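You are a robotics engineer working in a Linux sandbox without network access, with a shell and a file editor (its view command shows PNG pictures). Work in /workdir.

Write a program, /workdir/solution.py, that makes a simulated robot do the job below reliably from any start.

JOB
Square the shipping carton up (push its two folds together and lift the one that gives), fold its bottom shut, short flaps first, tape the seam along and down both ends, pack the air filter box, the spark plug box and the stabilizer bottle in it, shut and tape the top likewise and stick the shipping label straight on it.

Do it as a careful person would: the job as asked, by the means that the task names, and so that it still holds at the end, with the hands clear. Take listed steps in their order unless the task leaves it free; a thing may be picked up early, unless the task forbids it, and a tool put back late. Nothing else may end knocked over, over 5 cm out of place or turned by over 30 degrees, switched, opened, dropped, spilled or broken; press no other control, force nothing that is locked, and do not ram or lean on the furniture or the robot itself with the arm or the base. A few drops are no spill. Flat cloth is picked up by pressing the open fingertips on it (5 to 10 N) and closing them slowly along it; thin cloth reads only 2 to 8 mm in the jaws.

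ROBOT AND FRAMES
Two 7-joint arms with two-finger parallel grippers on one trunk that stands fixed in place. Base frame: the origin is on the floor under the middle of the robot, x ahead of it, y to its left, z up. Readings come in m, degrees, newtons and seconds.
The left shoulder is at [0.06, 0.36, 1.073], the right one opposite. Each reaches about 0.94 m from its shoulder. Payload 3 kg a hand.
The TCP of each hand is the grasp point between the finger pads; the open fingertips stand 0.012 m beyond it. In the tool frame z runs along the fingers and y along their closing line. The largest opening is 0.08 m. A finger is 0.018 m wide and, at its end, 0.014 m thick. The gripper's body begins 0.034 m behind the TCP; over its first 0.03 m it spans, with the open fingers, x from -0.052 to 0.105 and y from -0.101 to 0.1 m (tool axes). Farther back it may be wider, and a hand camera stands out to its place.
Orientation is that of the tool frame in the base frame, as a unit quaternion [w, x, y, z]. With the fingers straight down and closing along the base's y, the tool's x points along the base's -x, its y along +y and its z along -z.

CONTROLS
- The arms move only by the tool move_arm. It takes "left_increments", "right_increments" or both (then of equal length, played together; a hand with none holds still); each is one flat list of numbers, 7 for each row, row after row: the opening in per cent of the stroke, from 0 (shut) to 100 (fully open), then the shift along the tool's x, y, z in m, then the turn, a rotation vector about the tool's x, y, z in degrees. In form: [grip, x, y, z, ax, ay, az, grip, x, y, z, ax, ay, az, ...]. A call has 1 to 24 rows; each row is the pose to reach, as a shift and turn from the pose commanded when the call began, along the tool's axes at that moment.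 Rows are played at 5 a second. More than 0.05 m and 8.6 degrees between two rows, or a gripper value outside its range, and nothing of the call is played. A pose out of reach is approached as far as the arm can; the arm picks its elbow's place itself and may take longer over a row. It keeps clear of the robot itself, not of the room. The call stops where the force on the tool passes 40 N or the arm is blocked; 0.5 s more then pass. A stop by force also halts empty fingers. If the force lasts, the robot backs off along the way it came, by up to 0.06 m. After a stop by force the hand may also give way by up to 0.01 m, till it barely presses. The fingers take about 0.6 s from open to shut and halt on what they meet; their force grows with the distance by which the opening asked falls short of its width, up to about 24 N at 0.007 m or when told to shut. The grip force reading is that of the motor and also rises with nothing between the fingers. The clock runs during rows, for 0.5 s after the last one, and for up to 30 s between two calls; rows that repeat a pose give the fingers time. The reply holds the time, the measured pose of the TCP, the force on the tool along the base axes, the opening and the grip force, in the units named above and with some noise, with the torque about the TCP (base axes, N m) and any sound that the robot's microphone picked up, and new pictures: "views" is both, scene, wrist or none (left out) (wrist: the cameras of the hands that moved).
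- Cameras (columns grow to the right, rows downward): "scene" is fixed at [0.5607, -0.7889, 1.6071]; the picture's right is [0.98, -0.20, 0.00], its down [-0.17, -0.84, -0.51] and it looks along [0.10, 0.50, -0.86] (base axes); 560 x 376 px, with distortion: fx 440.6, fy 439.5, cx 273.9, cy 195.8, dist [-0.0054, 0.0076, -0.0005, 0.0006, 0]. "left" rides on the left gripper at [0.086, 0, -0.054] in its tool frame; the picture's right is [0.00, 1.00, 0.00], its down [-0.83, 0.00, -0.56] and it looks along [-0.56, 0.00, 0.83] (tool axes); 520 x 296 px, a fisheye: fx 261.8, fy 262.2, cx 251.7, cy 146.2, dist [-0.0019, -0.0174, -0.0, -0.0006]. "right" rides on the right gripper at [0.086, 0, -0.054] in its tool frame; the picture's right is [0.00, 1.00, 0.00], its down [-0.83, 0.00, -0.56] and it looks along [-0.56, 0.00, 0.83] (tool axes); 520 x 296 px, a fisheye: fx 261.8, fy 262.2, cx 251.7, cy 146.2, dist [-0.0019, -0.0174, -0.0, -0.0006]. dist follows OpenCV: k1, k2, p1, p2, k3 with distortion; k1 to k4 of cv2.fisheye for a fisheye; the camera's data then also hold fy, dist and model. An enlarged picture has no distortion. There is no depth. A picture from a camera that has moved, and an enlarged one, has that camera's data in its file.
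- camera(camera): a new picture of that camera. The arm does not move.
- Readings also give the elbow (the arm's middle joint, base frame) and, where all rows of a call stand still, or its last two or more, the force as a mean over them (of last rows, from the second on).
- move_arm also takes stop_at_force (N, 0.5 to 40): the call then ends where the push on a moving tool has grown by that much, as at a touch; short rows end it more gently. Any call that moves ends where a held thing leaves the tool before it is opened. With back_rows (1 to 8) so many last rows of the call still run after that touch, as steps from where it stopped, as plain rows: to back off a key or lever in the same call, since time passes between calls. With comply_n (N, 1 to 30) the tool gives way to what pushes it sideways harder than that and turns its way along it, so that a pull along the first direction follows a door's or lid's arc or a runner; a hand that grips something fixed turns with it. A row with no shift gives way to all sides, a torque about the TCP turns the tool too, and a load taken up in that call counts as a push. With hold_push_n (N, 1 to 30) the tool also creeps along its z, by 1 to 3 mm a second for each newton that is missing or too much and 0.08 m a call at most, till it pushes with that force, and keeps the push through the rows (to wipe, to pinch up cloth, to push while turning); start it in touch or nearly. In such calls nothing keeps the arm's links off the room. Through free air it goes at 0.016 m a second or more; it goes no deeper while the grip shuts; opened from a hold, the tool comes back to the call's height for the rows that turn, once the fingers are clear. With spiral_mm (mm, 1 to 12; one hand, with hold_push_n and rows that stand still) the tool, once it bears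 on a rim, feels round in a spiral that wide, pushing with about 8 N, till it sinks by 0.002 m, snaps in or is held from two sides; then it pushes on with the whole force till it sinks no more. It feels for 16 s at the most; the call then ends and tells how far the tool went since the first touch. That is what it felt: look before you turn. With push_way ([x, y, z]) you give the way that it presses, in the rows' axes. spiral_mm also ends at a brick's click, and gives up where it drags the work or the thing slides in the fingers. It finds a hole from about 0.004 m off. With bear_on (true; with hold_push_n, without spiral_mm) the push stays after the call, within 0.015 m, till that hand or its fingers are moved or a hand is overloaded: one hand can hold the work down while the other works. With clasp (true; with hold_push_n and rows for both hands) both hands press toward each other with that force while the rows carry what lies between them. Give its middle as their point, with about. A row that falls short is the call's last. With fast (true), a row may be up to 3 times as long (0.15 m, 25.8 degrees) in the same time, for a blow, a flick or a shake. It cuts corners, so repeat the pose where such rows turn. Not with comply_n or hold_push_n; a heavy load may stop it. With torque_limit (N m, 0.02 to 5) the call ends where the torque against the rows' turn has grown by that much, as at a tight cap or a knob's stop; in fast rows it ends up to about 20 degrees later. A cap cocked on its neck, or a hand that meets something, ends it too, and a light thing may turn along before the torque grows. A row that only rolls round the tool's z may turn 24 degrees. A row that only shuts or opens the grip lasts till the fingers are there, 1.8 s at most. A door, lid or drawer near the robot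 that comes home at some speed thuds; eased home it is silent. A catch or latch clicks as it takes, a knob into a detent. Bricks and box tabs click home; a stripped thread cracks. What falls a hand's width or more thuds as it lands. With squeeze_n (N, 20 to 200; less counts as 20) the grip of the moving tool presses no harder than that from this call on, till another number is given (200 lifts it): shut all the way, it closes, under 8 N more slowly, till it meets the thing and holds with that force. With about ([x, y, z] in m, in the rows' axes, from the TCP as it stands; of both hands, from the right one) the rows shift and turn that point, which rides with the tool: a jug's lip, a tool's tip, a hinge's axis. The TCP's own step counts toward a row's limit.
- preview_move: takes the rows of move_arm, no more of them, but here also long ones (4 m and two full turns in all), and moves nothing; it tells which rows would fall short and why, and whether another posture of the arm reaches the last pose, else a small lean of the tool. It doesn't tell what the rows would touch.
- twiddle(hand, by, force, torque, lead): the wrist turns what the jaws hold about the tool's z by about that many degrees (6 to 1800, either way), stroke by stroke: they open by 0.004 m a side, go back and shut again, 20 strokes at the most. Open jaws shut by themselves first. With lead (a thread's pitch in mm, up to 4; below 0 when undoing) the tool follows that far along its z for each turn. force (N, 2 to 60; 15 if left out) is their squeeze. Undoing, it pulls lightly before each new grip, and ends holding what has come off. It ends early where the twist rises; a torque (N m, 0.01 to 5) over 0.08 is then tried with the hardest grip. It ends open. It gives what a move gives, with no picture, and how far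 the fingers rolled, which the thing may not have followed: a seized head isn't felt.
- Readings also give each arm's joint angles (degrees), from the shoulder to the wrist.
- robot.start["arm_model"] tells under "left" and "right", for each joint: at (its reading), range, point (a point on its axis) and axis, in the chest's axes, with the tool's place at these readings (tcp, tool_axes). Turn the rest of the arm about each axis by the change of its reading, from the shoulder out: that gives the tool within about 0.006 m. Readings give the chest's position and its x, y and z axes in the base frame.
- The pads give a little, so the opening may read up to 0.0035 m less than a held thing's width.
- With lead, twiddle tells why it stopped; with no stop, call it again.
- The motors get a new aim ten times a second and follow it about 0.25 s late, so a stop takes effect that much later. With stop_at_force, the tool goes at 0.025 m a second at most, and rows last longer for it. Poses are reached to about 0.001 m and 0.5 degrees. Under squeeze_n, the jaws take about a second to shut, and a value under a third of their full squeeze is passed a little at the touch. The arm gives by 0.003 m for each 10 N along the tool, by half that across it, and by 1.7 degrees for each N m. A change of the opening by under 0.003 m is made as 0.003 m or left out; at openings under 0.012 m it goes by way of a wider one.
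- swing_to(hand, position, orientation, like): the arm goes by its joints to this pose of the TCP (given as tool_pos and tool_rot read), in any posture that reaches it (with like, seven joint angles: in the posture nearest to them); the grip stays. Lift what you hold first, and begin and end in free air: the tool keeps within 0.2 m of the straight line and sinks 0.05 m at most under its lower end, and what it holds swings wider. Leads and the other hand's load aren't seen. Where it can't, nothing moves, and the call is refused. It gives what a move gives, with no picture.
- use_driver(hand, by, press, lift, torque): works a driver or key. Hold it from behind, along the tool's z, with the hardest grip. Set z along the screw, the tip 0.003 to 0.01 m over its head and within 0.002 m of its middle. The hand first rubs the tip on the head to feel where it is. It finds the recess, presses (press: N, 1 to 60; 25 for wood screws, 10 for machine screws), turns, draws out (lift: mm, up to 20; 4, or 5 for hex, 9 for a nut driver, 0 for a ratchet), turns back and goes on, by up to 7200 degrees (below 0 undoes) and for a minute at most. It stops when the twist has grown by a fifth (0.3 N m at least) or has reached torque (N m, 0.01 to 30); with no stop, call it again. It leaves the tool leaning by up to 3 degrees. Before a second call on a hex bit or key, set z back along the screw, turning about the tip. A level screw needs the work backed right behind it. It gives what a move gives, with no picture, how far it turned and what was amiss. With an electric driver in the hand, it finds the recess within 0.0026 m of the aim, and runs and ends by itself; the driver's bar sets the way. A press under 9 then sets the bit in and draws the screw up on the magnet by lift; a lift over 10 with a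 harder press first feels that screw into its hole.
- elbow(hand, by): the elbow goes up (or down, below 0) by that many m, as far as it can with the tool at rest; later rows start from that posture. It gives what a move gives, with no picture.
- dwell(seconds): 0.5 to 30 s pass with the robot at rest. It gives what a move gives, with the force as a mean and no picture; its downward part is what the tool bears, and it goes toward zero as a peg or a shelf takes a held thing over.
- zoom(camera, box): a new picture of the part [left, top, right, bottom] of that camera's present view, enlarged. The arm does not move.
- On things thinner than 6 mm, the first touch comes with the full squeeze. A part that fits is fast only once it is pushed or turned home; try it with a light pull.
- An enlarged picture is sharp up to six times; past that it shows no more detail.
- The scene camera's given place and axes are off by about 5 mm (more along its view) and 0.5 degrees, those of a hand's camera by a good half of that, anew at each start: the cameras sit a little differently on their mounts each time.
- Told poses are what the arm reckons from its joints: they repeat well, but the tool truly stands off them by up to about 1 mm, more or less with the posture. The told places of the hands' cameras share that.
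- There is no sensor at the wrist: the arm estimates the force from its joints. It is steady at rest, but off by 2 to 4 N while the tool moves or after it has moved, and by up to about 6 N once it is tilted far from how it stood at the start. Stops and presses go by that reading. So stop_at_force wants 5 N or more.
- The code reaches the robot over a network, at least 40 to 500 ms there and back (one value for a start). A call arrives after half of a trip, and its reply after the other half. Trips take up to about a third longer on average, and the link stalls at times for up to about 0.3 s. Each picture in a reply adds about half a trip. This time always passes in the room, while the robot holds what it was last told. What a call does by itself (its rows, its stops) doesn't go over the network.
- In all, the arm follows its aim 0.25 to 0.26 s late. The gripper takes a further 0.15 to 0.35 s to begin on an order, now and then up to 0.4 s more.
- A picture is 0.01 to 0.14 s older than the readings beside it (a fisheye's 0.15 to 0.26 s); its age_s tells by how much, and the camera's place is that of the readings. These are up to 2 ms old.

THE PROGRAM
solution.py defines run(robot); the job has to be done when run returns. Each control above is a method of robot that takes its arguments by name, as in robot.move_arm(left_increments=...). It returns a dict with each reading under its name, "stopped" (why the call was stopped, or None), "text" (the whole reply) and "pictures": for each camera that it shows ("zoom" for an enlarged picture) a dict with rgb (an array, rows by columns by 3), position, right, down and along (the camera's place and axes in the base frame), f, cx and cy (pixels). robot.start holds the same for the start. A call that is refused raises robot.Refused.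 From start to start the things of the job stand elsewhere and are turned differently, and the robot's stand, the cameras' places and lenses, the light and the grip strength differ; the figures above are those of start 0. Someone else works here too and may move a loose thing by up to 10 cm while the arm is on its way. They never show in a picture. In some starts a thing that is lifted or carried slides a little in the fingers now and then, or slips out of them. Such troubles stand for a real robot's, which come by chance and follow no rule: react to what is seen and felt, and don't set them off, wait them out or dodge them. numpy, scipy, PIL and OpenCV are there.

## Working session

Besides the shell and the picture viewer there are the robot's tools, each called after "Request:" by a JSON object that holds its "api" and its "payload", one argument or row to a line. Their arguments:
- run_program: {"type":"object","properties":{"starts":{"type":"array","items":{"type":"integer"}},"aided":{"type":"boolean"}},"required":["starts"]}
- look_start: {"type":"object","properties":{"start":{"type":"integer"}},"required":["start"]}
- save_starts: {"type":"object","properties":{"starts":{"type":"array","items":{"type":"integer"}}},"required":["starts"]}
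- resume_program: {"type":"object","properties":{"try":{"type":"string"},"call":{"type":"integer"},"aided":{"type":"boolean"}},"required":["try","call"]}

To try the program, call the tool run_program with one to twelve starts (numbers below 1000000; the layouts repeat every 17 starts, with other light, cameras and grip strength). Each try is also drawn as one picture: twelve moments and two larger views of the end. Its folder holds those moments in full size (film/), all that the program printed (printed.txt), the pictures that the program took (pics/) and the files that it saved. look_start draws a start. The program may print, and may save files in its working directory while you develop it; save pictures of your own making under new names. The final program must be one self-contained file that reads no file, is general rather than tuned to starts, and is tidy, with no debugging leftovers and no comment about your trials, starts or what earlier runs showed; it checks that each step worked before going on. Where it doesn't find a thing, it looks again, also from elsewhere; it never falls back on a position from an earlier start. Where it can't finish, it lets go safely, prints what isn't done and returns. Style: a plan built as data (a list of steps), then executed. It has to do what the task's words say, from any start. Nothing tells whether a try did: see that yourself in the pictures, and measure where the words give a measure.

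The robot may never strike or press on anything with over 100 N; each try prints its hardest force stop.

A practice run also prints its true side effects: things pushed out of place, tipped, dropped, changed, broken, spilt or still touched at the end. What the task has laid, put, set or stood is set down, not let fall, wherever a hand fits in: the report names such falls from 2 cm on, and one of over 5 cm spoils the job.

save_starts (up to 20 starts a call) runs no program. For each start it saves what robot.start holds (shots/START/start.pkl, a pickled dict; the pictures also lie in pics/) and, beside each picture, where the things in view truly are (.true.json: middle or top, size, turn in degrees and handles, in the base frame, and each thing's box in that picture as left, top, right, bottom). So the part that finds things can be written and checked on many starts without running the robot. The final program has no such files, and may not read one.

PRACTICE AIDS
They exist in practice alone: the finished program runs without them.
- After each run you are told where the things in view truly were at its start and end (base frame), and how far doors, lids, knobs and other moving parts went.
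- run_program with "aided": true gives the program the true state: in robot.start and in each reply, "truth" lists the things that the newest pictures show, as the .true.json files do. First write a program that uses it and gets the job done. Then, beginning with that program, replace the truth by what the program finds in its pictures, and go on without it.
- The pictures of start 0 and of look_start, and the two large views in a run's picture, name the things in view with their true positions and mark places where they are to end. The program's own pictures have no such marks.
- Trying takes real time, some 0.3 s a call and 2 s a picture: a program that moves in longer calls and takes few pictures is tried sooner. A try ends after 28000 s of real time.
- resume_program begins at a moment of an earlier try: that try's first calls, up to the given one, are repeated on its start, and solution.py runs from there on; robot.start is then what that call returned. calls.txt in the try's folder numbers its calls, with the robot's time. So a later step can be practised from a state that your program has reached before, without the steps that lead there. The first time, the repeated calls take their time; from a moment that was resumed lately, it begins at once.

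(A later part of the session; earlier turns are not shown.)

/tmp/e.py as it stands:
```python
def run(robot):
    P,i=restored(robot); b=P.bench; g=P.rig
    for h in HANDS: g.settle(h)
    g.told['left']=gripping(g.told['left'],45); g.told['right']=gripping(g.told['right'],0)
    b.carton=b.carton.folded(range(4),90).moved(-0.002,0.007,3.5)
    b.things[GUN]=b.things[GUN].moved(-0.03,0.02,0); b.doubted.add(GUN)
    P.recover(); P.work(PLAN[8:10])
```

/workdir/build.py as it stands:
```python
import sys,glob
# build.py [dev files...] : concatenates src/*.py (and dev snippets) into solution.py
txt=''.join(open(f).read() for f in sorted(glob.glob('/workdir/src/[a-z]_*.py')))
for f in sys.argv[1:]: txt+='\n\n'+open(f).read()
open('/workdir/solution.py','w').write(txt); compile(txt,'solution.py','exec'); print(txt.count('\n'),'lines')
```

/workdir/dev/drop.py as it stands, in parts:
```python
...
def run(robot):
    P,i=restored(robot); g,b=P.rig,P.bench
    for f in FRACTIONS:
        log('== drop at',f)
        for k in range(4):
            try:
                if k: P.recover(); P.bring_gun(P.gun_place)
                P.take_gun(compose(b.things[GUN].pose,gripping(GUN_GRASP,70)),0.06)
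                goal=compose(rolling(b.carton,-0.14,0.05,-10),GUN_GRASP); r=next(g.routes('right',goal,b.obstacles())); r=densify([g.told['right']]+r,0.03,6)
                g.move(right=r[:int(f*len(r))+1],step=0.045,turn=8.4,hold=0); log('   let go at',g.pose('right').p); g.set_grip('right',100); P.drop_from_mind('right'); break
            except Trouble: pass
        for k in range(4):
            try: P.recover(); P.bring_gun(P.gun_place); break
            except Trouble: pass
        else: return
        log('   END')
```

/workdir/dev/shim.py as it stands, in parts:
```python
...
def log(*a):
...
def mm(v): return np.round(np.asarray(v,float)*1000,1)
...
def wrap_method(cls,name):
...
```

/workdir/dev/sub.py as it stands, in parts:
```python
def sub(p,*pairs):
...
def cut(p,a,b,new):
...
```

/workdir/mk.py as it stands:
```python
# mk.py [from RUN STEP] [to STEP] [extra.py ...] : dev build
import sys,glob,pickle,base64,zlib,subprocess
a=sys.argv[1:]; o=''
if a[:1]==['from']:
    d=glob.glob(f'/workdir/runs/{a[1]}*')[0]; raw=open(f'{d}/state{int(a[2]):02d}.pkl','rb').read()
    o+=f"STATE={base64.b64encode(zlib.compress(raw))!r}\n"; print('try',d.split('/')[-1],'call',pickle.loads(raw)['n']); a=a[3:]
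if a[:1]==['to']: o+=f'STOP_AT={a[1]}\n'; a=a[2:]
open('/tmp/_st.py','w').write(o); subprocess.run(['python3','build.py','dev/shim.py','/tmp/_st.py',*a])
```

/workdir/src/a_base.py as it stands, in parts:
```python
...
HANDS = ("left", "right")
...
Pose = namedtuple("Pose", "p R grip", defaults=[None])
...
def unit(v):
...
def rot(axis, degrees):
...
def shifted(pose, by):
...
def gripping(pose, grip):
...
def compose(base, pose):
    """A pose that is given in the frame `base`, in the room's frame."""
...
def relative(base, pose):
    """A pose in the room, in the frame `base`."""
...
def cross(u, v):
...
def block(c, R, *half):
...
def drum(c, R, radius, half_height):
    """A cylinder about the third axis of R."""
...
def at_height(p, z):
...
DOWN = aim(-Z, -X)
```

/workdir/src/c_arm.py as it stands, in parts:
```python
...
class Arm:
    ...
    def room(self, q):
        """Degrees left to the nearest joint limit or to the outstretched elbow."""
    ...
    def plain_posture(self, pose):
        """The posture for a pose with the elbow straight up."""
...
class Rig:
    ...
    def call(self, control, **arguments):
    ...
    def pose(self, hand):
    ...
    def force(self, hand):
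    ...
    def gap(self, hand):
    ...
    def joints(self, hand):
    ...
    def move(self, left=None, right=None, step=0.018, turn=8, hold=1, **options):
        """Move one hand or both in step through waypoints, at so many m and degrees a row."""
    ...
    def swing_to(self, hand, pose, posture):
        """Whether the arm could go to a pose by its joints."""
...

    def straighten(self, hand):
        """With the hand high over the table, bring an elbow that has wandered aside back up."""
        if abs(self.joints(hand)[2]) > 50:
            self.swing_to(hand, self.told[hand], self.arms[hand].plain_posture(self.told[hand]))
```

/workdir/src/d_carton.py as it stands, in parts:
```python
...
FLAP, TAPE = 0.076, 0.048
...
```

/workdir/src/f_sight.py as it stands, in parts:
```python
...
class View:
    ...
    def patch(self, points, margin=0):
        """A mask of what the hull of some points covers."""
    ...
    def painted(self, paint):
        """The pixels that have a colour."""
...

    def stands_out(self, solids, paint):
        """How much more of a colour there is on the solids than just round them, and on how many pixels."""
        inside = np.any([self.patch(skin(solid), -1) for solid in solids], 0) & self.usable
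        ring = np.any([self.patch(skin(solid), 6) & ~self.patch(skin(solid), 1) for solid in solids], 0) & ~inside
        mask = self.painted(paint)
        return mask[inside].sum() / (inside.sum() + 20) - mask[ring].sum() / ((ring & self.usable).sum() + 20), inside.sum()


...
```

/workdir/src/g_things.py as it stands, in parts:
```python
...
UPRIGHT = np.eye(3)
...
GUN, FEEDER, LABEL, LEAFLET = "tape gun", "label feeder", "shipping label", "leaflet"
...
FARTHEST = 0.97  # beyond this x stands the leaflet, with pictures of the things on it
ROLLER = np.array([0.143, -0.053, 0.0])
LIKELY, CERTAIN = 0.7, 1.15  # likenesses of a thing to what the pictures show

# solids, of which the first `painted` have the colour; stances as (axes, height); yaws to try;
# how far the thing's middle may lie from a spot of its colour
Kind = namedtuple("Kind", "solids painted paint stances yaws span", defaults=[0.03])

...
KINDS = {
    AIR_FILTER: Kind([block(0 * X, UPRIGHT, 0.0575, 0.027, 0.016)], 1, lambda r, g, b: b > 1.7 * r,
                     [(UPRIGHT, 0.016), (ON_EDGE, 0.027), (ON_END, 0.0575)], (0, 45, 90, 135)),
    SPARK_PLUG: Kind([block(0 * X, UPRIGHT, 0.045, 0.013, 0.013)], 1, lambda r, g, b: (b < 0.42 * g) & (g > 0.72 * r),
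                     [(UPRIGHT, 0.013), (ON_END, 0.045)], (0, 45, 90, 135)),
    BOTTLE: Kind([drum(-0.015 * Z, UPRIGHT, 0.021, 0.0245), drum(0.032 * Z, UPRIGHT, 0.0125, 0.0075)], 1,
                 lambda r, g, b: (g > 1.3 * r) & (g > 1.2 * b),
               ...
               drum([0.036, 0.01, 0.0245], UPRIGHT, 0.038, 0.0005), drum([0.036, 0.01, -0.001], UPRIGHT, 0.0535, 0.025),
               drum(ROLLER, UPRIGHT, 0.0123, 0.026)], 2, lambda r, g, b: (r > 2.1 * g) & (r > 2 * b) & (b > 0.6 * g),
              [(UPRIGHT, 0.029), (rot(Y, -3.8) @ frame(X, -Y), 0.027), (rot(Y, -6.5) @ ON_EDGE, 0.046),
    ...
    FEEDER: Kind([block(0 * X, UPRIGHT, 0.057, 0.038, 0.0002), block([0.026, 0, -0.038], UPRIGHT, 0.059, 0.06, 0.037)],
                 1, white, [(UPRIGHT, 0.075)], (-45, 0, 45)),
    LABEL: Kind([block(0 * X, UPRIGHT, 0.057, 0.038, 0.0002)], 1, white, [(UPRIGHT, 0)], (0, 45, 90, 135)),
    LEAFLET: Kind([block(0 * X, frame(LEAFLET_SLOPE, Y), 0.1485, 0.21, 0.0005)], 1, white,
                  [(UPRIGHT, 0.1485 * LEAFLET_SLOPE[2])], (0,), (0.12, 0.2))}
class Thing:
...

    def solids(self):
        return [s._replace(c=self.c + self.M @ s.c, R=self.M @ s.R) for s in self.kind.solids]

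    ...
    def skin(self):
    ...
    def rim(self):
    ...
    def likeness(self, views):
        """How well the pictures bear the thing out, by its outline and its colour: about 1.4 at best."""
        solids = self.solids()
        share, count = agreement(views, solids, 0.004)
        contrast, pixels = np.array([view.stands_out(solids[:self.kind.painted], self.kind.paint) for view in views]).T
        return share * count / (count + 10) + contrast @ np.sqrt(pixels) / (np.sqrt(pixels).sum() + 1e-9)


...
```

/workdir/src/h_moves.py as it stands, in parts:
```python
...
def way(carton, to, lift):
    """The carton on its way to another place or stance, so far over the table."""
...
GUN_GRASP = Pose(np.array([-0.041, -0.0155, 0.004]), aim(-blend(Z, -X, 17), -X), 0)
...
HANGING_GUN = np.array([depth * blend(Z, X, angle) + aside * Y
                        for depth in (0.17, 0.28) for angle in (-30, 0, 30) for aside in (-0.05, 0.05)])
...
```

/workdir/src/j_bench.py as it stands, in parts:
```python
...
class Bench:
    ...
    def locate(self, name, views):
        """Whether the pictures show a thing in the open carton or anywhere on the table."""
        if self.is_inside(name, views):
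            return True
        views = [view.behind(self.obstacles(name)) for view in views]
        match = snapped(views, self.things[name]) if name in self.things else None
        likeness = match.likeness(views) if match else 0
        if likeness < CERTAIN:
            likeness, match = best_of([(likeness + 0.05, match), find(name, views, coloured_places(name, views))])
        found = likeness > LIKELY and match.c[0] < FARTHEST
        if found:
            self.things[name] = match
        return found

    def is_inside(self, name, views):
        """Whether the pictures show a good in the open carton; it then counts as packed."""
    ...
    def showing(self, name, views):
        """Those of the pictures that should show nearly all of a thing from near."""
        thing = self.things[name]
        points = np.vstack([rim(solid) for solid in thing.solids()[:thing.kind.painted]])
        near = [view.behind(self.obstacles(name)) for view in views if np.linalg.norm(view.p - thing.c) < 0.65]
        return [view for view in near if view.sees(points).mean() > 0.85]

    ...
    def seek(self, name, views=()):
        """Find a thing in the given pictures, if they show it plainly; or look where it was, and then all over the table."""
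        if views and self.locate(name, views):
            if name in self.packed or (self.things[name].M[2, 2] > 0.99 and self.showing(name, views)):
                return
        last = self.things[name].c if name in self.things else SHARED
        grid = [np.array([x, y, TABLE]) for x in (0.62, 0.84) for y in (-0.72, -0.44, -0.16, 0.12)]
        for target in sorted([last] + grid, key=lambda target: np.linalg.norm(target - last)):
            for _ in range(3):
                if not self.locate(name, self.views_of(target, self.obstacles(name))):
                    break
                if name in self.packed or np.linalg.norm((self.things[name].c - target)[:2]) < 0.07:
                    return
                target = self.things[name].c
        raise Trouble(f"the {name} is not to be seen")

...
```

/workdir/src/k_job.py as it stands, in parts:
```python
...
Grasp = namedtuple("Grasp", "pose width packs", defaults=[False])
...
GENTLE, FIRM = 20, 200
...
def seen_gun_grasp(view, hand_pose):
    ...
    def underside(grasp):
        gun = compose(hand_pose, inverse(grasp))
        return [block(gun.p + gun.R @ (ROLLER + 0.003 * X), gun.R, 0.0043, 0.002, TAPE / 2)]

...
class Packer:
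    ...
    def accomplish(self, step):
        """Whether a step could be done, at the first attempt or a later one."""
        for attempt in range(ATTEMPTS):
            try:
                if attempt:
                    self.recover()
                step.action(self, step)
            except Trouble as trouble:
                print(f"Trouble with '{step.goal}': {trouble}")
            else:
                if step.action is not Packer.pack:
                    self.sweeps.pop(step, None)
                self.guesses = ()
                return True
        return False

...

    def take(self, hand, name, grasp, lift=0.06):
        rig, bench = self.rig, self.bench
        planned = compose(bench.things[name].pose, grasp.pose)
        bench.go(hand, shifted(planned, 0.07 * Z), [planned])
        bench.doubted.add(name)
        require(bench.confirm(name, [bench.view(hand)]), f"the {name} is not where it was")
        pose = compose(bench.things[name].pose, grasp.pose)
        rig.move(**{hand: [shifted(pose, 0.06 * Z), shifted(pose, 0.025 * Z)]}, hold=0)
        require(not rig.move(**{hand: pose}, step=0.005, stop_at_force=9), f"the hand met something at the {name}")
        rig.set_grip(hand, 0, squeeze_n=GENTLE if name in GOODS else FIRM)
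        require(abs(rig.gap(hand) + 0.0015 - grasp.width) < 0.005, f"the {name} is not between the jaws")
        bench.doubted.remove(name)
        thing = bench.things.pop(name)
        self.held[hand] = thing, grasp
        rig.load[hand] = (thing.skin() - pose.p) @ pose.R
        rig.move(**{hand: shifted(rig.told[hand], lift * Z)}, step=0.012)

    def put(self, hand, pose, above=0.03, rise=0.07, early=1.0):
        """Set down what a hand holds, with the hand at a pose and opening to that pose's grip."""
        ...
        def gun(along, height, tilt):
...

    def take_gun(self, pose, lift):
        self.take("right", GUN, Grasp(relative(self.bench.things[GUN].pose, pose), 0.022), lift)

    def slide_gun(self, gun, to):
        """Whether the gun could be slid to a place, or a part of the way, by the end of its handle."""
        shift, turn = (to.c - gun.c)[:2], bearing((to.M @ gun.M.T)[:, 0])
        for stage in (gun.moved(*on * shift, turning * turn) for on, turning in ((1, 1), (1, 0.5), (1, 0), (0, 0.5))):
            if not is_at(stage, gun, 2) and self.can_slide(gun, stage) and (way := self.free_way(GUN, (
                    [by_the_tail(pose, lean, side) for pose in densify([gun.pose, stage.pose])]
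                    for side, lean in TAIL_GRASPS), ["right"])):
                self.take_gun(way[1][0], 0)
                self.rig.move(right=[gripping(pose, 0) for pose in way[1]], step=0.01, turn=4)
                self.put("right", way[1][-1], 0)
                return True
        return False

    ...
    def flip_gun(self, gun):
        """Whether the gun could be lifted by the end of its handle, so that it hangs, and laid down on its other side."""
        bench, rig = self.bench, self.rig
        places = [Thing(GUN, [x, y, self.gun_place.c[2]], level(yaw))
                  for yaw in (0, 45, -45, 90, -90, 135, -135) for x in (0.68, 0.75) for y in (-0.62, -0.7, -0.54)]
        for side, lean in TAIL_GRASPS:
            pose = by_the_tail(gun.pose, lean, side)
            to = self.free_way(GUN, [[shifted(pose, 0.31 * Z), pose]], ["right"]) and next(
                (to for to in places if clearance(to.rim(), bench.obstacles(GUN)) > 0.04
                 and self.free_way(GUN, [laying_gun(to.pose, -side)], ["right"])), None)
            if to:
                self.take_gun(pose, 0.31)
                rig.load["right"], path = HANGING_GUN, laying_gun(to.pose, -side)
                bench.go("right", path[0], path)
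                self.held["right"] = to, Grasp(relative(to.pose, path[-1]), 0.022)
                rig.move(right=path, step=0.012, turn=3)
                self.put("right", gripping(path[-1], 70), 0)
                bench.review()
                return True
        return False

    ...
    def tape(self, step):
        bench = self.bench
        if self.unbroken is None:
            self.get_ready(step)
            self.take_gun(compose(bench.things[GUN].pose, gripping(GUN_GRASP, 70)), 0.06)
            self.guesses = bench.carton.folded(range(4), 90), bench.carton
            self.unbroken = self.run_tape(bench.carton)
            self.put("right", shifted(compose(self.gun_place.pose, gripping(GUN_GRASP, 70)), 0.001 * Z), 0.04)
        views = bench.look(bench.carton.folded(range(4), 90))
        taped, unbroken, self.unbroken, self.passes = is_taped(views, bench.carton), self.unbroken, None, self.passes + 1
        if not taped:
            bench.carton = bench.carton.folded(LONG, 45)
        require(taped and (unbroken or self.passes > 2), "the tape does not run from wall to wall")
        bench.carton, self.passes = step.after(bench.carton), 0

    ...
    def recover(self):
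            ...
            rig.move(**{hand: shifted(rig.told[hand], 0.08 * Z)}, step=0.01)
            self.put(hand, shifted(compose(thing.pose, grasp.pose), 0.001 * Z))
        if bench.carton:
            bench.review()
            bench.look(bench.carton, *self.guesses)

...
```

```bash
cd /workdir && python3 - <<'E'
exec(open('dev/sub.py').read())
sub('src/g_things.py',"""               drum(ROLLER, UPRIGHT, 0.0123, 0.026)], 2, lambda r, g, b:""","""               drum(ROLLER, UPRIGHT, 0.0123, 0.026), block([0.015, -0.0055, -0.028], UPRIGHT, 0.053, 0.0285, 0.0008)],
              lambda r, g, b:""",
'Kind = namedtuple("Kind", "solids painted paint stances','Kind = namedtuple("Kind", "solids paint stances',
"# solids, of which the first `painted` have the colour;","# solids, of which the first has the colour;",
"0.016)], 1, lambda","0.016)], lambda","0.013)], 1, lambda","0.013)], lambda","0.0075)], 1,","0.0075)],","                 1, white, [","                 white, [","0.0002)], 1, white","0.0002)], white","0.0005)], 1, white","0.0005)], white",
"view.stands_out(solids[:self.kind.painted], self.kind.paint)","view.stands_out(solids[0], self.kind.paint)")
cut('src/f_sight.py','    def stands_out(','        mask = self.painted(paint)\n        return','''    def stands_out(self, solid, paint):
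        """How much more of a colour there is on a solid than just round it, and on how many pixels."""
        points = skin(solid)
        inside, ring = self.patch(points, -1) & self.usable, self.patch(points, 6) & ~self.patch(points, 1)
''')
sub('src/j_bench.py',"points = np.vstack([rim(solid) for solid in thing.solids()[:thing.kind.painted]])","points = rim(thing.solids()[0])",
"        if likeness < CERTAIN:\n","        if likeness < CERTAIN or not match.is_upright():\n","(self.things[name].M[2, 2] > 0.99 and","(self.things[name].is_upright() and")
sub('src/g_things.py',"    def solids(self):\n        return [s._","    def is_upright(self):\n        return self.M[2, 2] > 0.99\n\n    def solids(self):\n        return [s._")
sub('src/k_job.py',"return [block(gun.p + gun.R @ (ROLLER + 0.003 * X), gun.R, 0.0043, 0.002, TAPE / 2)]","return block(gun.p + gun.R @ (ROLLER + 0.003 * X), gun.R, 0.0043, 0.002, TAPE / 2)",
"def take(self, hand, name, grasp, lift=0.06):","def take(self, hand, name, grasp, lift=0.06, squeeze=GENTLE):","squeeze_n=GENTLE if name in GOODS else FIRM","squeeze_n=squeeze",
"def take_gun(self, pose, lift):","def take_gun(self, pose, lift, squeeze=FIRM):","0.022), lift)","0.022), lift, squeeze)","self.take_gun(pose, 0.31)","self.take_gun(pose, 0.31, GENTLE)")
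E
grep -n "painted\|stands_out\|def take\|'take'" dev/shim.py dev/planlib.py src/*.py | cut -c1-150; python3 - <<'E'
s=open('/tmp/e.py').read()
open('/tmp/e.py','w').write(s+'''
@wrap_method(Rig,'move')
def _(old,self,**k):
    r=old(self,**k)
    if self.load['right'] is HANGING_GUN or 'right' in k and isinstance(k['right'],Pose) and len(self.load['right']) and k['right'].p[2]>1.05 and self.pose('right').R[2,2]<-.7:
        self.call('camera',camera='scene'); t=FRESH.get('red tape gun'); p=self.pose('right').p
        if t: d=np.array(t['centre'])-np.array(t['handles'][0]); log('     hang',p,'pitch',round(np.degrees(np.arcsin(-d[2]/np.linalg.norm(d)))),t['centre'],t['tilt'],self.force('right').round(),mm(self.gap('right')))
    return r
for n in ('topple_gun','flip_gun','drag','slide_gun'):
    wrap_method(Packer,n)(lambda old,self,*a,n=n:(log('  ',n),old(self,*a))[1])
''')
E
python3 mk.py from 084_start16 8 /tmp/e.py
```

```text
dev/shim.py:68:@wrap_method(Packer,'take')
dev/planlib.py:6:    def take(hand,name,grasp,lift=0): t=b.things.pop(name); P.held[hand]=t,grasp; P.log.append(f'{hand[0]}:{name[:3]}({t.c[0]*100:.0f
src/f_sight.py:184:    def painted(self, paint):
src/f_sight.py:193:        mask = cv2.morphologyEx(np.uint8(self.painted(paint)), cv2.MORPH_CLOSE, np.ones((5, 5)))
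src/f_sight.py:197:    def stands_out(self, solid, paint):
src/f_sight.py:201:        mask = self.painted(paint)
src/g_things.py:77:        contrast, pixels = np.array([view.stands_out(solids[0], self.kind.paint) for view in views]).T
src/k_job.py:38:    contrast, best = max((view.stands_out(underside(grasp), orange)[0], i) for i, grasp in enumerate(candidates))
src/k_job.py:235:    def take(self, hand, name, grasp, lift=0.06, squeeze=GENTLE):
src/k_job.py:399:    def take_gun(self, pose, lift, squeeze=FIRM):
2426 lines
try 084_start16 call 125
```

Request:
{"api": "resume_program", "payload": {
  "try": "084_start16",
  "call": 202,
  "aided": true
}}

```text
start 16: the program ran to its end; ended at 755 s after 95 calls; force stops 0; side effects: none; picture: runs/086_start16/film.png
truly, at the start (base frame, m): shipping carton middle [0.71, -0.23, 0.742], turned -90.0 degrees; air filter box middle [0.631, 0.077, 0.756], turned -9.0 degrees; shipping carton inside top [0.665, -0.23, 0.818], turned -90.0 degrees; spark plug box middle [0.626, -0.032, 0.753], turned -31.0 degrees; stabilizer bottle middle [0.76, 0.157, 0.779], turned -172.0 degrees; shipping label middle [0.85, 0.025, 0.815], turned -90.0 degrees; shipping carton back bottom flap middle [0.621, -0.38, 0.751], turned to 0.0 degrees (shut 90.0, open 0.0); shipping carton right bottom flap middle [0.625, -0.415, 0.744], turned to -0.0 degrees (shut 90.0, open 0.0); shipping carton front bottom flap middle [0.621, -0.23, 0.742], turned to 0.0 degrees (shut 90.0, open 0.0); shipping carton left bottom flap middle [0.625, -0.195, 0.748], turned to 0.0 degrees (shut 90.0, open 0.0); shipping carton back wall middle [0.71, -0.38, 0.751], turned to 178.0 degrees (shut 90.0, open 0.0); shipping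 carton right wall middle [0.71, -0.415, 0.744], turned to 2.0 degrees (shut 90.0, open 0.0); pawl block middle [0.69, 0.515, 0.748], turned -90.0 degrees; label feeder middle [0.876, 0.025, 0.777], turned -90.0 degrees; shipping carton left wall middle [0.71, -0.195, 0.748], turned to 2.0 degrees (shut 90.0, open 0.0); scrap tray middle [0.83, 0.485, 0.755], turned -90.0 degrees
truly, at the end (base frame, m): shipping carton middle [0.658, -0.325, 0.853], turned 89.0 degrees; air filter box middle [0.637, 0.125, 0.756], turned -10.0 degrees; spark plug box middle [0.736, 0.025, 0.753], turned -31.0 degrees; stabilizer bottle middle [0.76, 0.157, 0.779], turned -172.0 degrees; shipping label middle [0.85, 0.025, 0.815], turned -90.0 degrees; shipping carton left top flap middle [0.575, -0.252, 0.965], turned to -0.0 degrees (shut 90.0, open 0.0); shipping carton left wall middle [0.66, -0.253, 0.965], turned to 87.4 degrees (shut 90.0, open 0.0); shipping carton back top flap middle [0.572, -0.171, 0.854], turned to 1.0 degrees (shut 90.0, open 0.0); shipping carton front top flap middle [0.57, -0.323, 0.853], turned to 0.9 degrees (shut 90.0, open 0.0); shipping carton back wall middle [0.661, -0.172, 0.854], turned to 92.6 degrees (shut 90.0, open 0.0); shipping carton front bottom flap middle [0.709, -0.288, 0.855], turned to 90.2 degrees (shut 90.0, open 0.0)
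truly, parts that move: shipping carton back bottom flap turns from 90 (shut) to 0 (open) degrees: 0 at the start, 0 to 90.3 on the way, 90.3 at the end; shipping carton right bottom flap turns from 90 (shut) to 0 (open) degrees: -0 at the start, -0 to 90 on the way, 90 at the end; shipping carton front bottom flap turns from 90 (shut) to 0 (open) degrees: 0 at the start, 0 to 90.3 on the way, 90.2 at the end; shipping carton left bottom flap turns from 90 (shut) to 0 (open) degrees: 0 at the start, 0 to 90.1 on the way, 90 at the end; shipping carton back wall turns from 90 (shut) to 0 (open) degrees: 178 at the start, 92.6 to 178 on the way, 92.6 at the end; shipping carton right wall turns from 90 (shut) to 0 (open) degrees: 2 at the start, 2 to 87.4 on the way, 87.4 at the end; shipping carton left wall turns from 90 (shut) to 0 (open) degrees: 2 at the start, 2 to 87.4 on the way, 87.4 at the end; shipping carton left top flap turns from 90 (shut) to 0 (open) degrees: -0 at the start, -0 to -0 on the way, -0 at the end
Done.
```

```bash
cd /workdir && sed -E 's/ a\[[^]]*\]//; s/ u\[[^]]*\]//; s/ tyaw.*//; s/ +/ /g' runs/086_start16/log.txt | grep -v "heard: rip\(, rip\)*$" | cut -c1-150 | head -50
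```

```text
[125 537s] recover
[128 546s] ** heard: thud
[135 557s] sought tape gun c[ 0.7567 -0.685 0.769 ] yaw7
[140 565s] look [0.64] 0.64 1 c[ 0.6701 -0.1868 0.8665] yaw-6.7 skew87 fl[90. 90. 90. 90.] ERR[-1.7 -0.8 0.5] max2.9
[140 565s] == 8 tape the bottom seam cpu3
[140 565s] slide_gun
[140 565s] take right tape gun
[142 570s] confirm True 1.64 moved[0.7 0.7 0. ] tape gun c[ 0.7574 -0.6843 0.769 ] yaw7 ERR[ 1.4 -0.3 0. ]
[146 577s] taken gap 22.1 42.1
[150 584s] take right tape gun
[152 587s] confirm True 1.60 moved[-1.2 1.4 0. ] tape gun c[ 0.7382 -0.6502 0.769 ] yaw11 ERR[ 1.2 -0.2 0. ]
[156 595s] taken gap 22.1 41.9
[160 608s] gun slide [3. 0. 0.] turn [0. 0. 0.] (array([-1.3, 0.5, -0.4]), 90)
[167 620s] feel 13.5 3.2 gap 22.1
[175 634s] feel 12.0 9.1 gap 22.1
[185 666s] feel 7.5 6.4 gap 21.8
[189 675s] ** heard: snap
[200 705s] swing left [ 28. -2. 5. 110. 6. 61. -30.] -> [ 8. -2. 24. 110. 7. 61. -30.]
[206 714s] sought tape gun c[ 0.7376 -0.6514 0.769 ] yaw11 ERR[ 0.6 -1.4 0. ]
[206 714s] look [0.65] 0.65 1 c[ 0.6699 -0.1861 0.8665] yaw-6.5 skew87 fl[90. 90. 90. 90.] ERR[-1.6 -0.8 0.5] max2.9
[206 714s] == 9 tip it on one end cpu7
[220 754s] look [0.63] 0.63 1 c[ 0.6597 -0.2514 0.8533] yaw0.0 skew91 fl[0. 0. 0. 0.] ERR[ 0. -1.4 -0.2] max3.2
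```

```bash
cd /workdir && cat > /tmp/e.py <<'E'
TRUE=False; RNG=np.random.default_rng(1); FRACTIONS=(0.5,0.3,0.4,0.58,0.22,0.35,0.45,0.53)
E
python3 mk.py from 084_start16 8 dev/drop.py /tmp/e.py
```

```text
2455 lines
try 084_start16 call 125
```

Request:
{"api": "resume_program", "payload": {
  "try": "084_start16",
  "call": 125,
  "aided": true
}}

```text
start 16: the program crashed; ended at 970 s after 226 calls; force stops 0; side effects: none; picture: runs/087_start16/film.png
truly, at the start (base frame, m): shipping carton middle [0.71, -0.23, 0.742], turned -90.0 degrees; air filter box middle [0.631, 0.077, 0.756], turned -9.0 degrees; shipping carton inside top [0.665, -0.23, 0.818], turned -90.0 degrees; spark plug box middle [0.626, -0.032, 0.753], turned -31.0 degrees; stabilizer bottle middle [0.76, 0.157, 0.779], turned -172.0 degrees; shipping label middle [0.85, 0.025, 0.815], turned -90.0 degrees; shipping carton back bottom flap middle [0.621, -0.38, 0.751], turned to 0.0 degrees (shut 90.0, open 0.0); shipping carton right bottom flap middle [0.625, -0.415, 0.744], turned to -0.0 degrees (shut 90.0, open 0.0); shipping carton front bottom flap middle [0.621, -0.23, 0.742], turned to 0.0 degrees (shut 90.0, open 0.0); shipping carton left bottom flap middle [0.625, -0.195, 0.748], turned to 0.0 degrees (shut 90.0, open 0.0); shipping carton back wall middle [0.71, -0.38, 0.751], turned to 178.0 degrees (shut 90.0, open 0.0); shipping carton right wall middle [0.71, -0.415, 0.744], turned to 2.0 degrees (shut 90.0, open 0.0); pawl block middle [0.69, 0.515, 0.748], turned -90.0 degrees; label feeder middle [0.876, 0.025, 0.777], turned -90.0 degrees; shipping carton left wall middle [0.71, -0.195, 0.748], turned to 2.0 degrees (shut 90.0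, open 0.0); scrap tray middle [0.83, 0.485, 0.755], turned -90.0 degrees
truly, at the end (base frame, m): shipping carton middle [0.669, -0.143, 0.866], turned 7.0 degrees; air filter box middle [0.637, 0.125, 0.756], turned -10.0 degrees; spark plug box middle [0.737, 0.042, 0.753], turned -11.0 degrees; stabilizer bottle middle [0.76, 0.157, 0.779], turned -172.0 degrees; shipping label middle [0.85, 0.025, 0.815], turned -90.0 degrees; shipping carton back bottom flap middle [0.658, -0.017, 0.944], turned to 45.4 degrees (shut 90.0, open 0.0); red tape gun middle [0.723, -0.642, 0.769], turned 5.0 degrees; shipping carton left bottom flap middle [0.589, -0.077, 0.914], turned to 88.3 degrees (shut 90.0, open 0.0); shipping carton front bottom flap middle [0.666, -0.116, 0.944], turned to 45.0 degrees (shut 90.0, open 0.0); shipping carton back wall middle [0.654, 0.01, 0.866], turned to 92.0 degrees (shut 90.0, open 0.0); shipping carton right bottom flap middle [0.735, -0.056, 0.914], turned to 88.3 degrees (shut 90.0, open 0.0); shipping carton left wall middle [0.551, -0.081, 0.866], turned to 88.0 degrees (shut 90.0, open 0.0); shipping carton back top flap middle [0.655, 0.009, 0.778], turned to 1.7 degrees (shut 90.0, open 0.0); shipping carton left top flap middle [0.551, -0.081, 0.782], turned to 0.0 degrees (shut 90.0, open 0.0)
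truly, parts that move: shipping carton back bottom flap turns from 90 (shut) to 0 (open) degrees: 0 at the start, -0.9 to 79 on the way, 45.4 at the end; shipping carton right bottom flap turns from 90 (shut) to 0 (open) degrees: -0 at the start, -0 to 142.7 on the way, 88.3 at the end; shipping carton front bottom flap turns from 90 (shut) to 0 (open) degrees: 0 at the start, -1.1 to 78.9 on the way, 45 at the end; shipping carton left bottom flap turns from 90 (shut) to 0 (open) degrees: 0 at the start, 0 to 142.3 on the way, 88.3 at the end; shipping carton back wall turns from 90 (shut) to 0 (open) degrees: 178 at the start, 45 to 178 on the way, 92 at the end; shipping carton right wall turns from 90 (shut) to 0 (open) degrees: 2 at the start, 2 to 135 on the way, 88 at the end; shipping carton left wall turns from 90 (shut) to 0 (open) degrees: 2 at the start, 2 to 135 on the way, 88 at the end; shipping carton back top flap turns from 90 (shut) to 0 (open) degrees: 0 at the start, 0 to 1.7 on the way, 1.7 at the end
Traceback (most recent call last):
  File "solution.py", line 2443, in run
    if k: P.recover(); P.bring_gun(P.gun_place)
          ~~~~~~~~~^^
  File "solution.py", line 2311, in <lambda>
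    def deco(f): setattr(cls,name,lambda self,*a,**k: f(old,self,*a,**k))
                                                      ~^^^^^^^^^^^^^^^^^
  File "solution.py", line 2365, in _
    def _(old,self,*a): log('   recover'); old(self,*a)
                                           ~~~^^^^^^^^^
  File "solution.py", line 2233, in recover
    bench.review()
    ~~~~~~~~~~~~^^
  File "solution.py", line 1672, in review
    self.seek(name, views)
    ~~~~~~~~~^^^^^^^^^^^^^
  File "solution.py", line 2420, in seek
    if name!=GUN or not TRUE: return _seek(self,name,views)
                                     ~~~~~^^^^^^^^^^^^^^^^^
  File "solution.py", line 2311, in <lambda>
    def deco(f): setattr(cls,name,lambda self,*a,**k: f(old,self,*a,**k))
                                                      ~^^^^^^^^^^^^^^^^^
  File "solution.py", line 2352, in _
    n=S['n']; old(self,name,*a,**k)
              ~~~^^^^^^^^^^^^^^^^^^
  File "solution.py", line 1635, in seek
    if not self.locate(name, self.views_of(target, self.obstacles(name))):
           ~~~~~~~~~~~^^^^^^^^^^^^^^^^^^^^^^^^^^^^^^^^^^^^^^^^^^^^^^^^^^^
  File "solution.py", line 1579, in locate
    likeness = match.likeness(views) if match else 0
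               ~~~~~~~~~~~~~~^^^^^^^
  File "solution.py", line 950, in likeness
    contrast, pixels = np.array([view.stands_out(solids[0], self.kind.paint) for view in views]).T
    ^^^^^^^^^^^^^^^^
ValueError: not enough values to unpack (expected 2, got 0)
```

```bash
cd /workdir && sed -E 's/ a\[[^]]*\]//; s/ u\[[^]]*\]//; s/ tyaw.*//; s/ +/ /g; s/tape gun//' runs/087_start16/log.txt | grep -v "look \[\|taken gap\|take right\| done \|recover\|confirm True\|swing\|END" | cut -c1-110 | head -90
```

```text
[125 356s] == drop at 0.5
[132 373s] let go at [ 0.7581 -0.4492 1.0102]
[133 376s] ** heard: thud
[143 400s] sought  c[ 0.8425 -0.3233 0.767 ] yaw-50 ERR[-1.5 -1.3 0. ]
[147 414s] flip_gun 22
[147 414s] drag 22
[155 437s] sought  c[ 0.7847 -0.4346 0.767 ] yaw-69 ERR[-0.3 -0.6 0. ]
[155 437s] flip_gun 32
[163 466s] hang [ 0.7544 -0.3017 1.0723] pitch 67 [0.753, -0.348, 0.935] 110 [ 0. -0. -2.] 22.1
[166 477s] hang [ 0.8097 -0.636 1.0613] pitch 72 [0.857, -0.618, 0.918] 76 [-1. 0. 0.] 21.8
[169 487s] hang [ 0.5452 -0.6362 0.789 ] pitch 5 [0.7, -0.62, 0.781] 5 [-0. -1. 2.] 22.1
[171 488s] hang [ 0.5447 -0.6362 0.7888] pitch 5 [0.7, -0.62, 0.781] 5 [ 0. -1. 2.] 22.1
[173 491s] hang [ 0.5448 -0.6356 0.7889] pitch 0 [0.697, -0.628, 0.769] 0 [-1. -2. 3.] 55.9
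[179 505s] sought  c[ 0.6972 -0.6287 0.769 ] yaw1 ERR[ 0.2 -0.7 0. ]
[179 505s] slide_gun 34
[189 524s] == drop at 0.3
[196 538s] let go at [ 0.7383 -0.5 0.9499]
[207 558s] sought  c[ 0.7072 -0.5146 0.769 ] yaw12 ERR[ 0.2 -1.6 0. ]
[211 563s] slide_gun 38
[221 586s] == drop at 0.4
[228 600s] let go at [ 0.7487 -0.4474 0.9751]
[239 642s] sought  c[ 0.587 -0.3853 0.79 ] yaw-1 ERR[-2. 0.7 9. ]
[243 675s] topple_gun 91
[256 712s] sought  c[ 0.6356 -0.5417 0.769 ] yaw-6 ERR[ 0.6 -0.7 0. ]
[256 712s] slide_gun 93
[266 733s] == drop at 0.58
[273 748s] STOP stopped in row 22 (right hand): the held thing left the tool; the commanded pose is now the me
[273 748s] TROUBLE the right arm stopped short (stopped in row 22 (right hand): the held thing left the tool; 
[281 770s] sought  c[ 0.7667 -0.2566 0.79 ] yaw-12 ERR[-1.3 0.4 1. ]
[285 785s] topple_gun 118
[293 810s] sought  c[ 0.7491 -0.3209 0.79 ] yaw-29 ERR[1.1 1.1 1. ]
[293 810s] topple_gun 130
[300 841s] sought  c[ 0.7118 -0.3749 0.79 ] yaw-49 ERR[-0.2 1.1 1. ]
[300 841s] topple_gun 142
[309 879s] sought  c[ 0.6743 -0.4311 0.79 ] yaw-28 ERR[0.3 0.9 1. ]
[309 879s] topple_gun 154
[322 926s] sought  c[ 0.5982 -0.5784 0.769 ] yaw-43 ERR[-0.8 -1.4 0. ]
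[322 926s] slide_gun 157
[333 948s] TROUBLE the right arm stopped short (out of reach)
[335 952s] TROUBLE the right arm stopped short (out of reach)
[337 956s] TROUBLE the right arm stopped short (out of reach)
[338 957s] TROUBLE the right arm stopped short (out of reach)
[339 958s] TROUBLE the right arm stopped short (out of reach)
[340 959s] TROUBLE the right arm stopped short (out of reach)
[341 960s] TROUBLE the right arm stopped short (out of reach)
[342 961s] TROUBLE the right arm stopped short (out of reach)
[343 962s] TROUBLE the right arm stopped short (out of reach)
[344 963s] TROUBLE the right arm stopped short (out of reach)
[345 964s] TROUBLE the right arm stopped short (out of reach)
[346 965s] TROUBLE the right arm stopped short (out of reach)
[347 966s] TROUBLE the right arm stopped short (out of reach)
[348 967s] TROUBLE the right arm stopped short (out of reach)
[349 968s] TROUBLE the right arm stopped short (out of reach)
[350 969s] TROUBLE the right arm stopped short (out of reach)
[351 970s] TROUBLE the right arm stopped short (out of reach)
```

```bash
cd /workdir && awk '$1>=300 && $1<=340' runs/087_start16/trace.txt | grep -v " came " | sed -E 's/ \| l .*\| r/ r/' | cut -c1-110; sed -n '/^\[322/,/^\[337/p' runs/087_start16/log.txt | cut -c1-140
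```

```text
301 856.2 move r [ 0.6898 -0.4032  0.9533] F[-2  1  1] g0.0/32 q[ -18   26   16  100   -8   62 -107]
302 859.5 move r [ 0.7769 -0.3676  0.8889] F[-2  0  1] g0.0/33 q[ -15   56   24   61  -20   82 -172]
303 862.6 move r [ 0.7768 -0.3669  0.8394] F[-1  0  2] g0.0/32 q[ -14   60   23   62  -20   78 -172]
304 867.3 move r [ 0.7089 -0.4261  0.8892] F[-1  0  1] g0.0/33 q[ -25   41   26   87  -18   71 -175]
305 871.5 move r [ 0.6136 -0.3924  0.9661] F[-1  2  0] g79.6/0 q[-15  11  13 119  -4  55 -63]
306 875.5 move r [ 0.5352 -0.3654  1.0284] F[-1  0  0] g79.6/0 q[-13 -10  13 137   1  52  31]
308 878.9 move r [ 0.5209 -0.4728  1.0289] F[-2  0  3] g79.6/0 q[-14 -10   0 138   1  51 -33]
310 893.8 move r [ 0.6363 -0.4337  0.9526] F[-2  0  2] g0.0/33 q[ -11   17    4  112   -2   58 -112]
311 897.0 move r [ 0.7322 -0.4003  0.8887] F[-2 -1  1] g0.0/33 q[ -15   44   15   80  -12   73 -177]
312 900.1 move r [ 0.7324 -0.4004  0.8392] F[ 0 -1  1] g0.0/33 q[ -14   48   15   81  -13   68 -176]
313 904.8 move r [ 0.6904 -0.4804  0.889 ] F[-3  1  1] g0.0/32 q[ -22   37   15   91  -12   68 -183]
314 909.1 move r [ 0.6062 -0.4521  0.9634] F[-1  2  1] g80.1/0 q[-10  11   1 119  -2  55 -70]
315 913.2 move r [ 0.5333 -0.4284  1.029 ] F[-2  0  1] g80.1/0 q[ -9 -10   1 137  -2  51  33]
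317 916.7 move r [ 0.5058 -0.5336  1.029 ] F[ 0 -2  4] g80.1/0 q[-10 -10 -12 137  -1  51 -31]
319 922.7 move r [ 0.5101 -0.4836  1.029 ] F[-1  0  1] g80.1/0 q[-13 -12  -2 139  -2  51  33]
321 926.1 move r [ 0.4699 -0.5846  1.0285] F[-1  2  3] g80.1/0 q[-13 -12 -16 139  -3  51 -30]
323 929.8 move r [ 0.4892 -0.497   0.8431] F[-2 -1  2] g55.9/0 q[  5  12 -30 150 -63   0  82]
325 931.8 move r [ 0.4914 -0.4967  0.7981] F[-1 -1  3] g55.9/0 q[ 22  28 -47 144 -74 -13 101]
326 933.7 move r [ 0.4914 -0.4964  0.7735] F[-3 -1  3] g55.9/0 q[ 25  35 -48 146 -58 -18  90]
327 936.2 move r [ 0.4912 -0.4966  0.7735] F[-2  1  3] g22.1/42 q[ 25  35 -48 146 -58 -18  90]
328 937.3 move r [ 0.4911 -0.4966  0.7734] F[-5  0  5] g22.1/42 q[ 25  35 -48 146 -58 -18  90]
329 940.8 move r [ 0.5396 -0.5991  0.7729] F[-4  0  5] g22.1/42 q[ -9  42 -32 118 -99 -26  88]
330 943.8 move r [ 0.5907 -0.6704  0.7723] F[-3  2  2] g22.1/42 q[ -38   55    0   79 -156  -33  119]
331 945.0 move r [ 0.5911 -0.6704  0.7723] F[-2  2  2] g22.1/42 q[ -38   55    0   79 -156  -34  119]
332 947.2 move r [ 0.5911 -0.6704  0.7723] F[-2  2  2] g55.9/0 q[ -38   54    1   80 -156  -33  119]
333 948.3 move r [ 0.5898 -0.6689  0.7896] F[-3  0  2] g55.9/0 q[ -38   52    1   82 -156  -33  118]
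334 950.4 move r [ 0.5896 -0.6689  0.7894] F[-3  0  2] g75.9/0 q[ -38   52    1   82 -156  -33  118]
335 952.1 move r [ 0.5745 -0.6693  0.8253] F[-1  0  2] g75.9/0 q[ -39   45    0   88 -155  -33  117]
336 954.0 move r [ 0.5745 -0.6694  0.8253] F[-1  0  2] g80.1/0 q[ -39   45    0   88 -155  -33  117]
337 955.5 move r [ 0.5623 -0.6684  0.8525] F[-2  0  1] g80.1/0 q[ -42   41    4   92 -158  -33  118]
338 956.6 move r [ 0.5611 -0.6668  0.8634] F[-1  0  4] g80.1/0 q[ -41   39    3   93 -158  -33  119]
339 957.6 move r [ 0.5602 -0.6667  0.8736] F[-2 -1  3] g80.1/0 q[ -42   37    3   94 -157  -33  118]
340 958.8 move r [ 0.5595 -0.6657  0.8841] F[-1  1  3] g80.1/0 q[ -41   36    3   95 -157  -33  118]
[322 926s]    sought  tape gun c[ 0.5982 -0.5784  0.769 ] yaw-43 ERR[-0.8 -1.4  0. ] tyaw-44.0 tilt0
[322 926s]     topple_gun done 157
[322 926s]    slide_gun 157
[322 926s]    take right tape gun
[324 930s]    confirm True 1.60 moved[ 1.6 -0.7  0. ] tape gun c[ 0.5998 -0.579   0.769 ] yaw-44 ERR[ 0.8 -2.   0. ] tyaw-44.0 tilt0
[328 937s]    taken gap 22.1 41.7
[333 948s]    TROUBLE the right arm stopped short (out of reach)
[333 948s]    recover
[335 952s]    TROUBLE the right arm stopped short (out of reach)
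[337 956s]    TROUBLE the right arm stopped short (out of reach)
```

```bash
cd /workdir && cat > /tmp/t.py <<'E'
import re,glob,collections,numpy as np
res=collections.defaultdict(list)
for d in sorted(glob.glob('runs/08[24]_*')):
    steps=[(int(m[1]),int(m[2])) for m in re.finditer(r'\[ *(\d+) \d+s\] == (\d+)',open(d+'/log.txt').read())]
    for l in open(d+'/trace.txt'):
        n=int(l.split()[0]); qs=re.findall(r'q\[([^\]]*)\]',l)
        st=max([s for k,s in steps if k<n],default=0)
        for h,q in zip('lr',qs):
            q=list(map(int,q.split())); res[st,h].append((q[5],d[-2:],min(164-abs(q[0]),99-abs(q[1]),164-abs(q[2]),174-q[3],164-abs(q[4]),q[5]+33,179-q[5],119-q[6],q[6]+209)))
for k in sorted(res):
    a=min(res[k]); b=min(res[k],key=lambda x:x[2])
    if a[0]<12 or b[2]<5: print(k,'q6',a[:2],'room',b[1:])
E
python3 /tmp/t.py
```

```text
(1, 'l') q6 (17, '15') room ('11', 2)
(1, 'r') q6 (11, 't5') room ('12', 2)
(3, 'l') q6 (18, 't5') room ('t5', 1)
(8, 'r') q6 (2, 't7') room ('t1', 4)
(12, 'r') q6 (35, '15') room ('13', 0)
(14, 'l') q6 (8, 't6') room ('13', 23)
(14, 'r') q6 (18, 't5') room ('11', 0)
(15, 'l') q6 (5, '15') room ('t3', 13)
(15, 'r') q6 (12, 't5') room ('12', 2)
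(16, 'l') q6 (4, 't8') room ('t8', 8)
(16, 'r') q6 (30, 't5') room ('t8', 4)
(17, 'l') q6 (-7, 't3') room ('12', 21)
(18, 'r') q6 (5, 't5') room ('t6', -1)
(20, 'r') q6 (3, '15') room ('10', -1)
(23, 'l') q6 (-19, 't3') room ('13', 9)
```

```bash
cd /workdir && sed -n 66,74p dev/shim.py && grep -n "TROUBLE" -B2 -A3 dev/shim.py | head -20 && python3 - <<'E'
exec(open('dev/sub.py').read())
sub('src/c_arm.py','''    def straighten(self, hand):''','''    def unwind(self, hand):
        """Free an arm that has run into a joint's limit: raise it from the shoulder, and let it take its plain posture."""
        arm, here = self.arms[hand], self.told[hand]
        if arm.room(self.joints(hand)) < 2:
            reach = here.p - arm.shoulder
            turn = rot(unit(np.cross(reach, Z)), np.degrees(max(1.1 - here.p[2], 0) / np.linalg.norm(reach)))
            self.move(**{hand: Pose(arm.shoulder + turn @ reach, turn @ here.R)})
            plain = Pose(at_height(arm.shoulder + 0.5 * unit(at_height(reach, 0)), 1.12), DOWN)
            self.swing_to(hand, plain, arm.plain_posture(plain))

    def straighten(self, hand):''')
sub('src/j_bench.py','''        if self.is_inside(name, views):
            return True
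''','''        if not views or self.is_inside(name, views):
            return bool(views)
''')
sub('src/k_job.py','''            self.put(hand, shifted(compose(thing.pose, grasp.pose), 0.001 * Z))
''','''            self.put(hand, shifted(compose(thing.pose, grasp.pose), 0.001 * Z))
        for hand in HANDS:
            rig.unwind(hand)
''',
"def take(self, hand, name, grasp, lift=0.06, squeeze=GENTLE):","def take(self, hand, name, grasp, lift=0.06, squeeze=GENTLE, then=()):",
"shifted(planned, 0.07 * Z), [planned])","shifted(planned, 0.07 * Z), [planned, *then])",
'''    def take_gun(self, pose, lift, squeeze=FIRM):
        self.take("right", GUN, Grasp(relative(self.bench.things[GUN].pose, pose), 0.022), lift, squeeze)''',
'''    def take_gun(self, pose, *how):
        self.take("right", GUN, Grasp(relative(self.bench.things[GUN].pose, pose), HANDLE), *how)''',
"self.take_gun(way[1][0], 0)","self.take_gun(way[1][0], 0, FIRM, way[1])","gripping(GUN_GRASP, 70)), 0.06)","gripping(GUN_GRASP, 70)), 0.06, FIRM)",
"Grasp(relative(to.pose, path[-1]), 0.022)","Grasp(relative(to.pose, path[-1]), HANDLE)",
"            except Trouble as trouble:\n                print(f\"Trouble with","            except Exception as trouble:\n                print(f\"Trouble with")
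sub('src/g_things.py','ROLLER = np.array([0.143, -0.053, 0.0])\n',"ROLLER, HANDLE = np.array([0.143, -0.053, 0.0]), 0.022  # the gun's roller, from its middle, and its handle's width\n")
sub('dev/drop.py',"gripping(GUN_GRASP,70)),0.06)","gripping(GUN_GRASP,70)),0.06,FIRM)")
sub('dev/planlib.py',"def take(hand,name,grasp,lift=0)","def take(hand,name,grasp,*a)")
open('dev/shim.py','a').write('''
def print(*a,_p=print,**k):
    import sys as _s,traceback as _tb
    e=_s.exc_info()[1]
    if e is not None and not isinstance(e,Trouble) and str(a[0]).startswith('Trouble'): _p('BUG',_tb.format_exc()[-900:])
    _p(*a,**k)
''')
E
python3 mk.py
```

```text
    before=self.things[name].c; r=old(self,name,views,*a,**k); t=self.things[name]
    log('   confirm',r,f"{t.likeness([v.behind(self.obstacles(name)) for v in views]):.2f} moved{mm(t.c-before)}",thing_error(t)); return r
@wrap_method(Packer,'take')
def _(old,self,hand,name,*a,**k):
    log('   take',hand,name); old(self,hand,name,*a,**k); log('   taken gap',mm(self.rig.gap(hand)),self.rig.reading[hand+'_grasp_force'])
@wrap_method(Packer,'recover')
def _(old,self,*a): log('   recover'); old(self,*a)
_Trouble_init=Trouble.__init__
def _ti(self,*a): _Trouble_init(self,*a); log('   TROUBLE',*a)
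72-def _(old,self,*a): log('   recover'); old(self,*a)
73-_Trouble_init=Trouble.__init__
74:def _ti(self,*a): _Trouble_init(self,*a); log('   TROUBLE',*a)
75-Trouble.__init__=_ti
76-@wrap_method(Packer,'accomplish')
77-def _(old,self,step):
2424 lines
```

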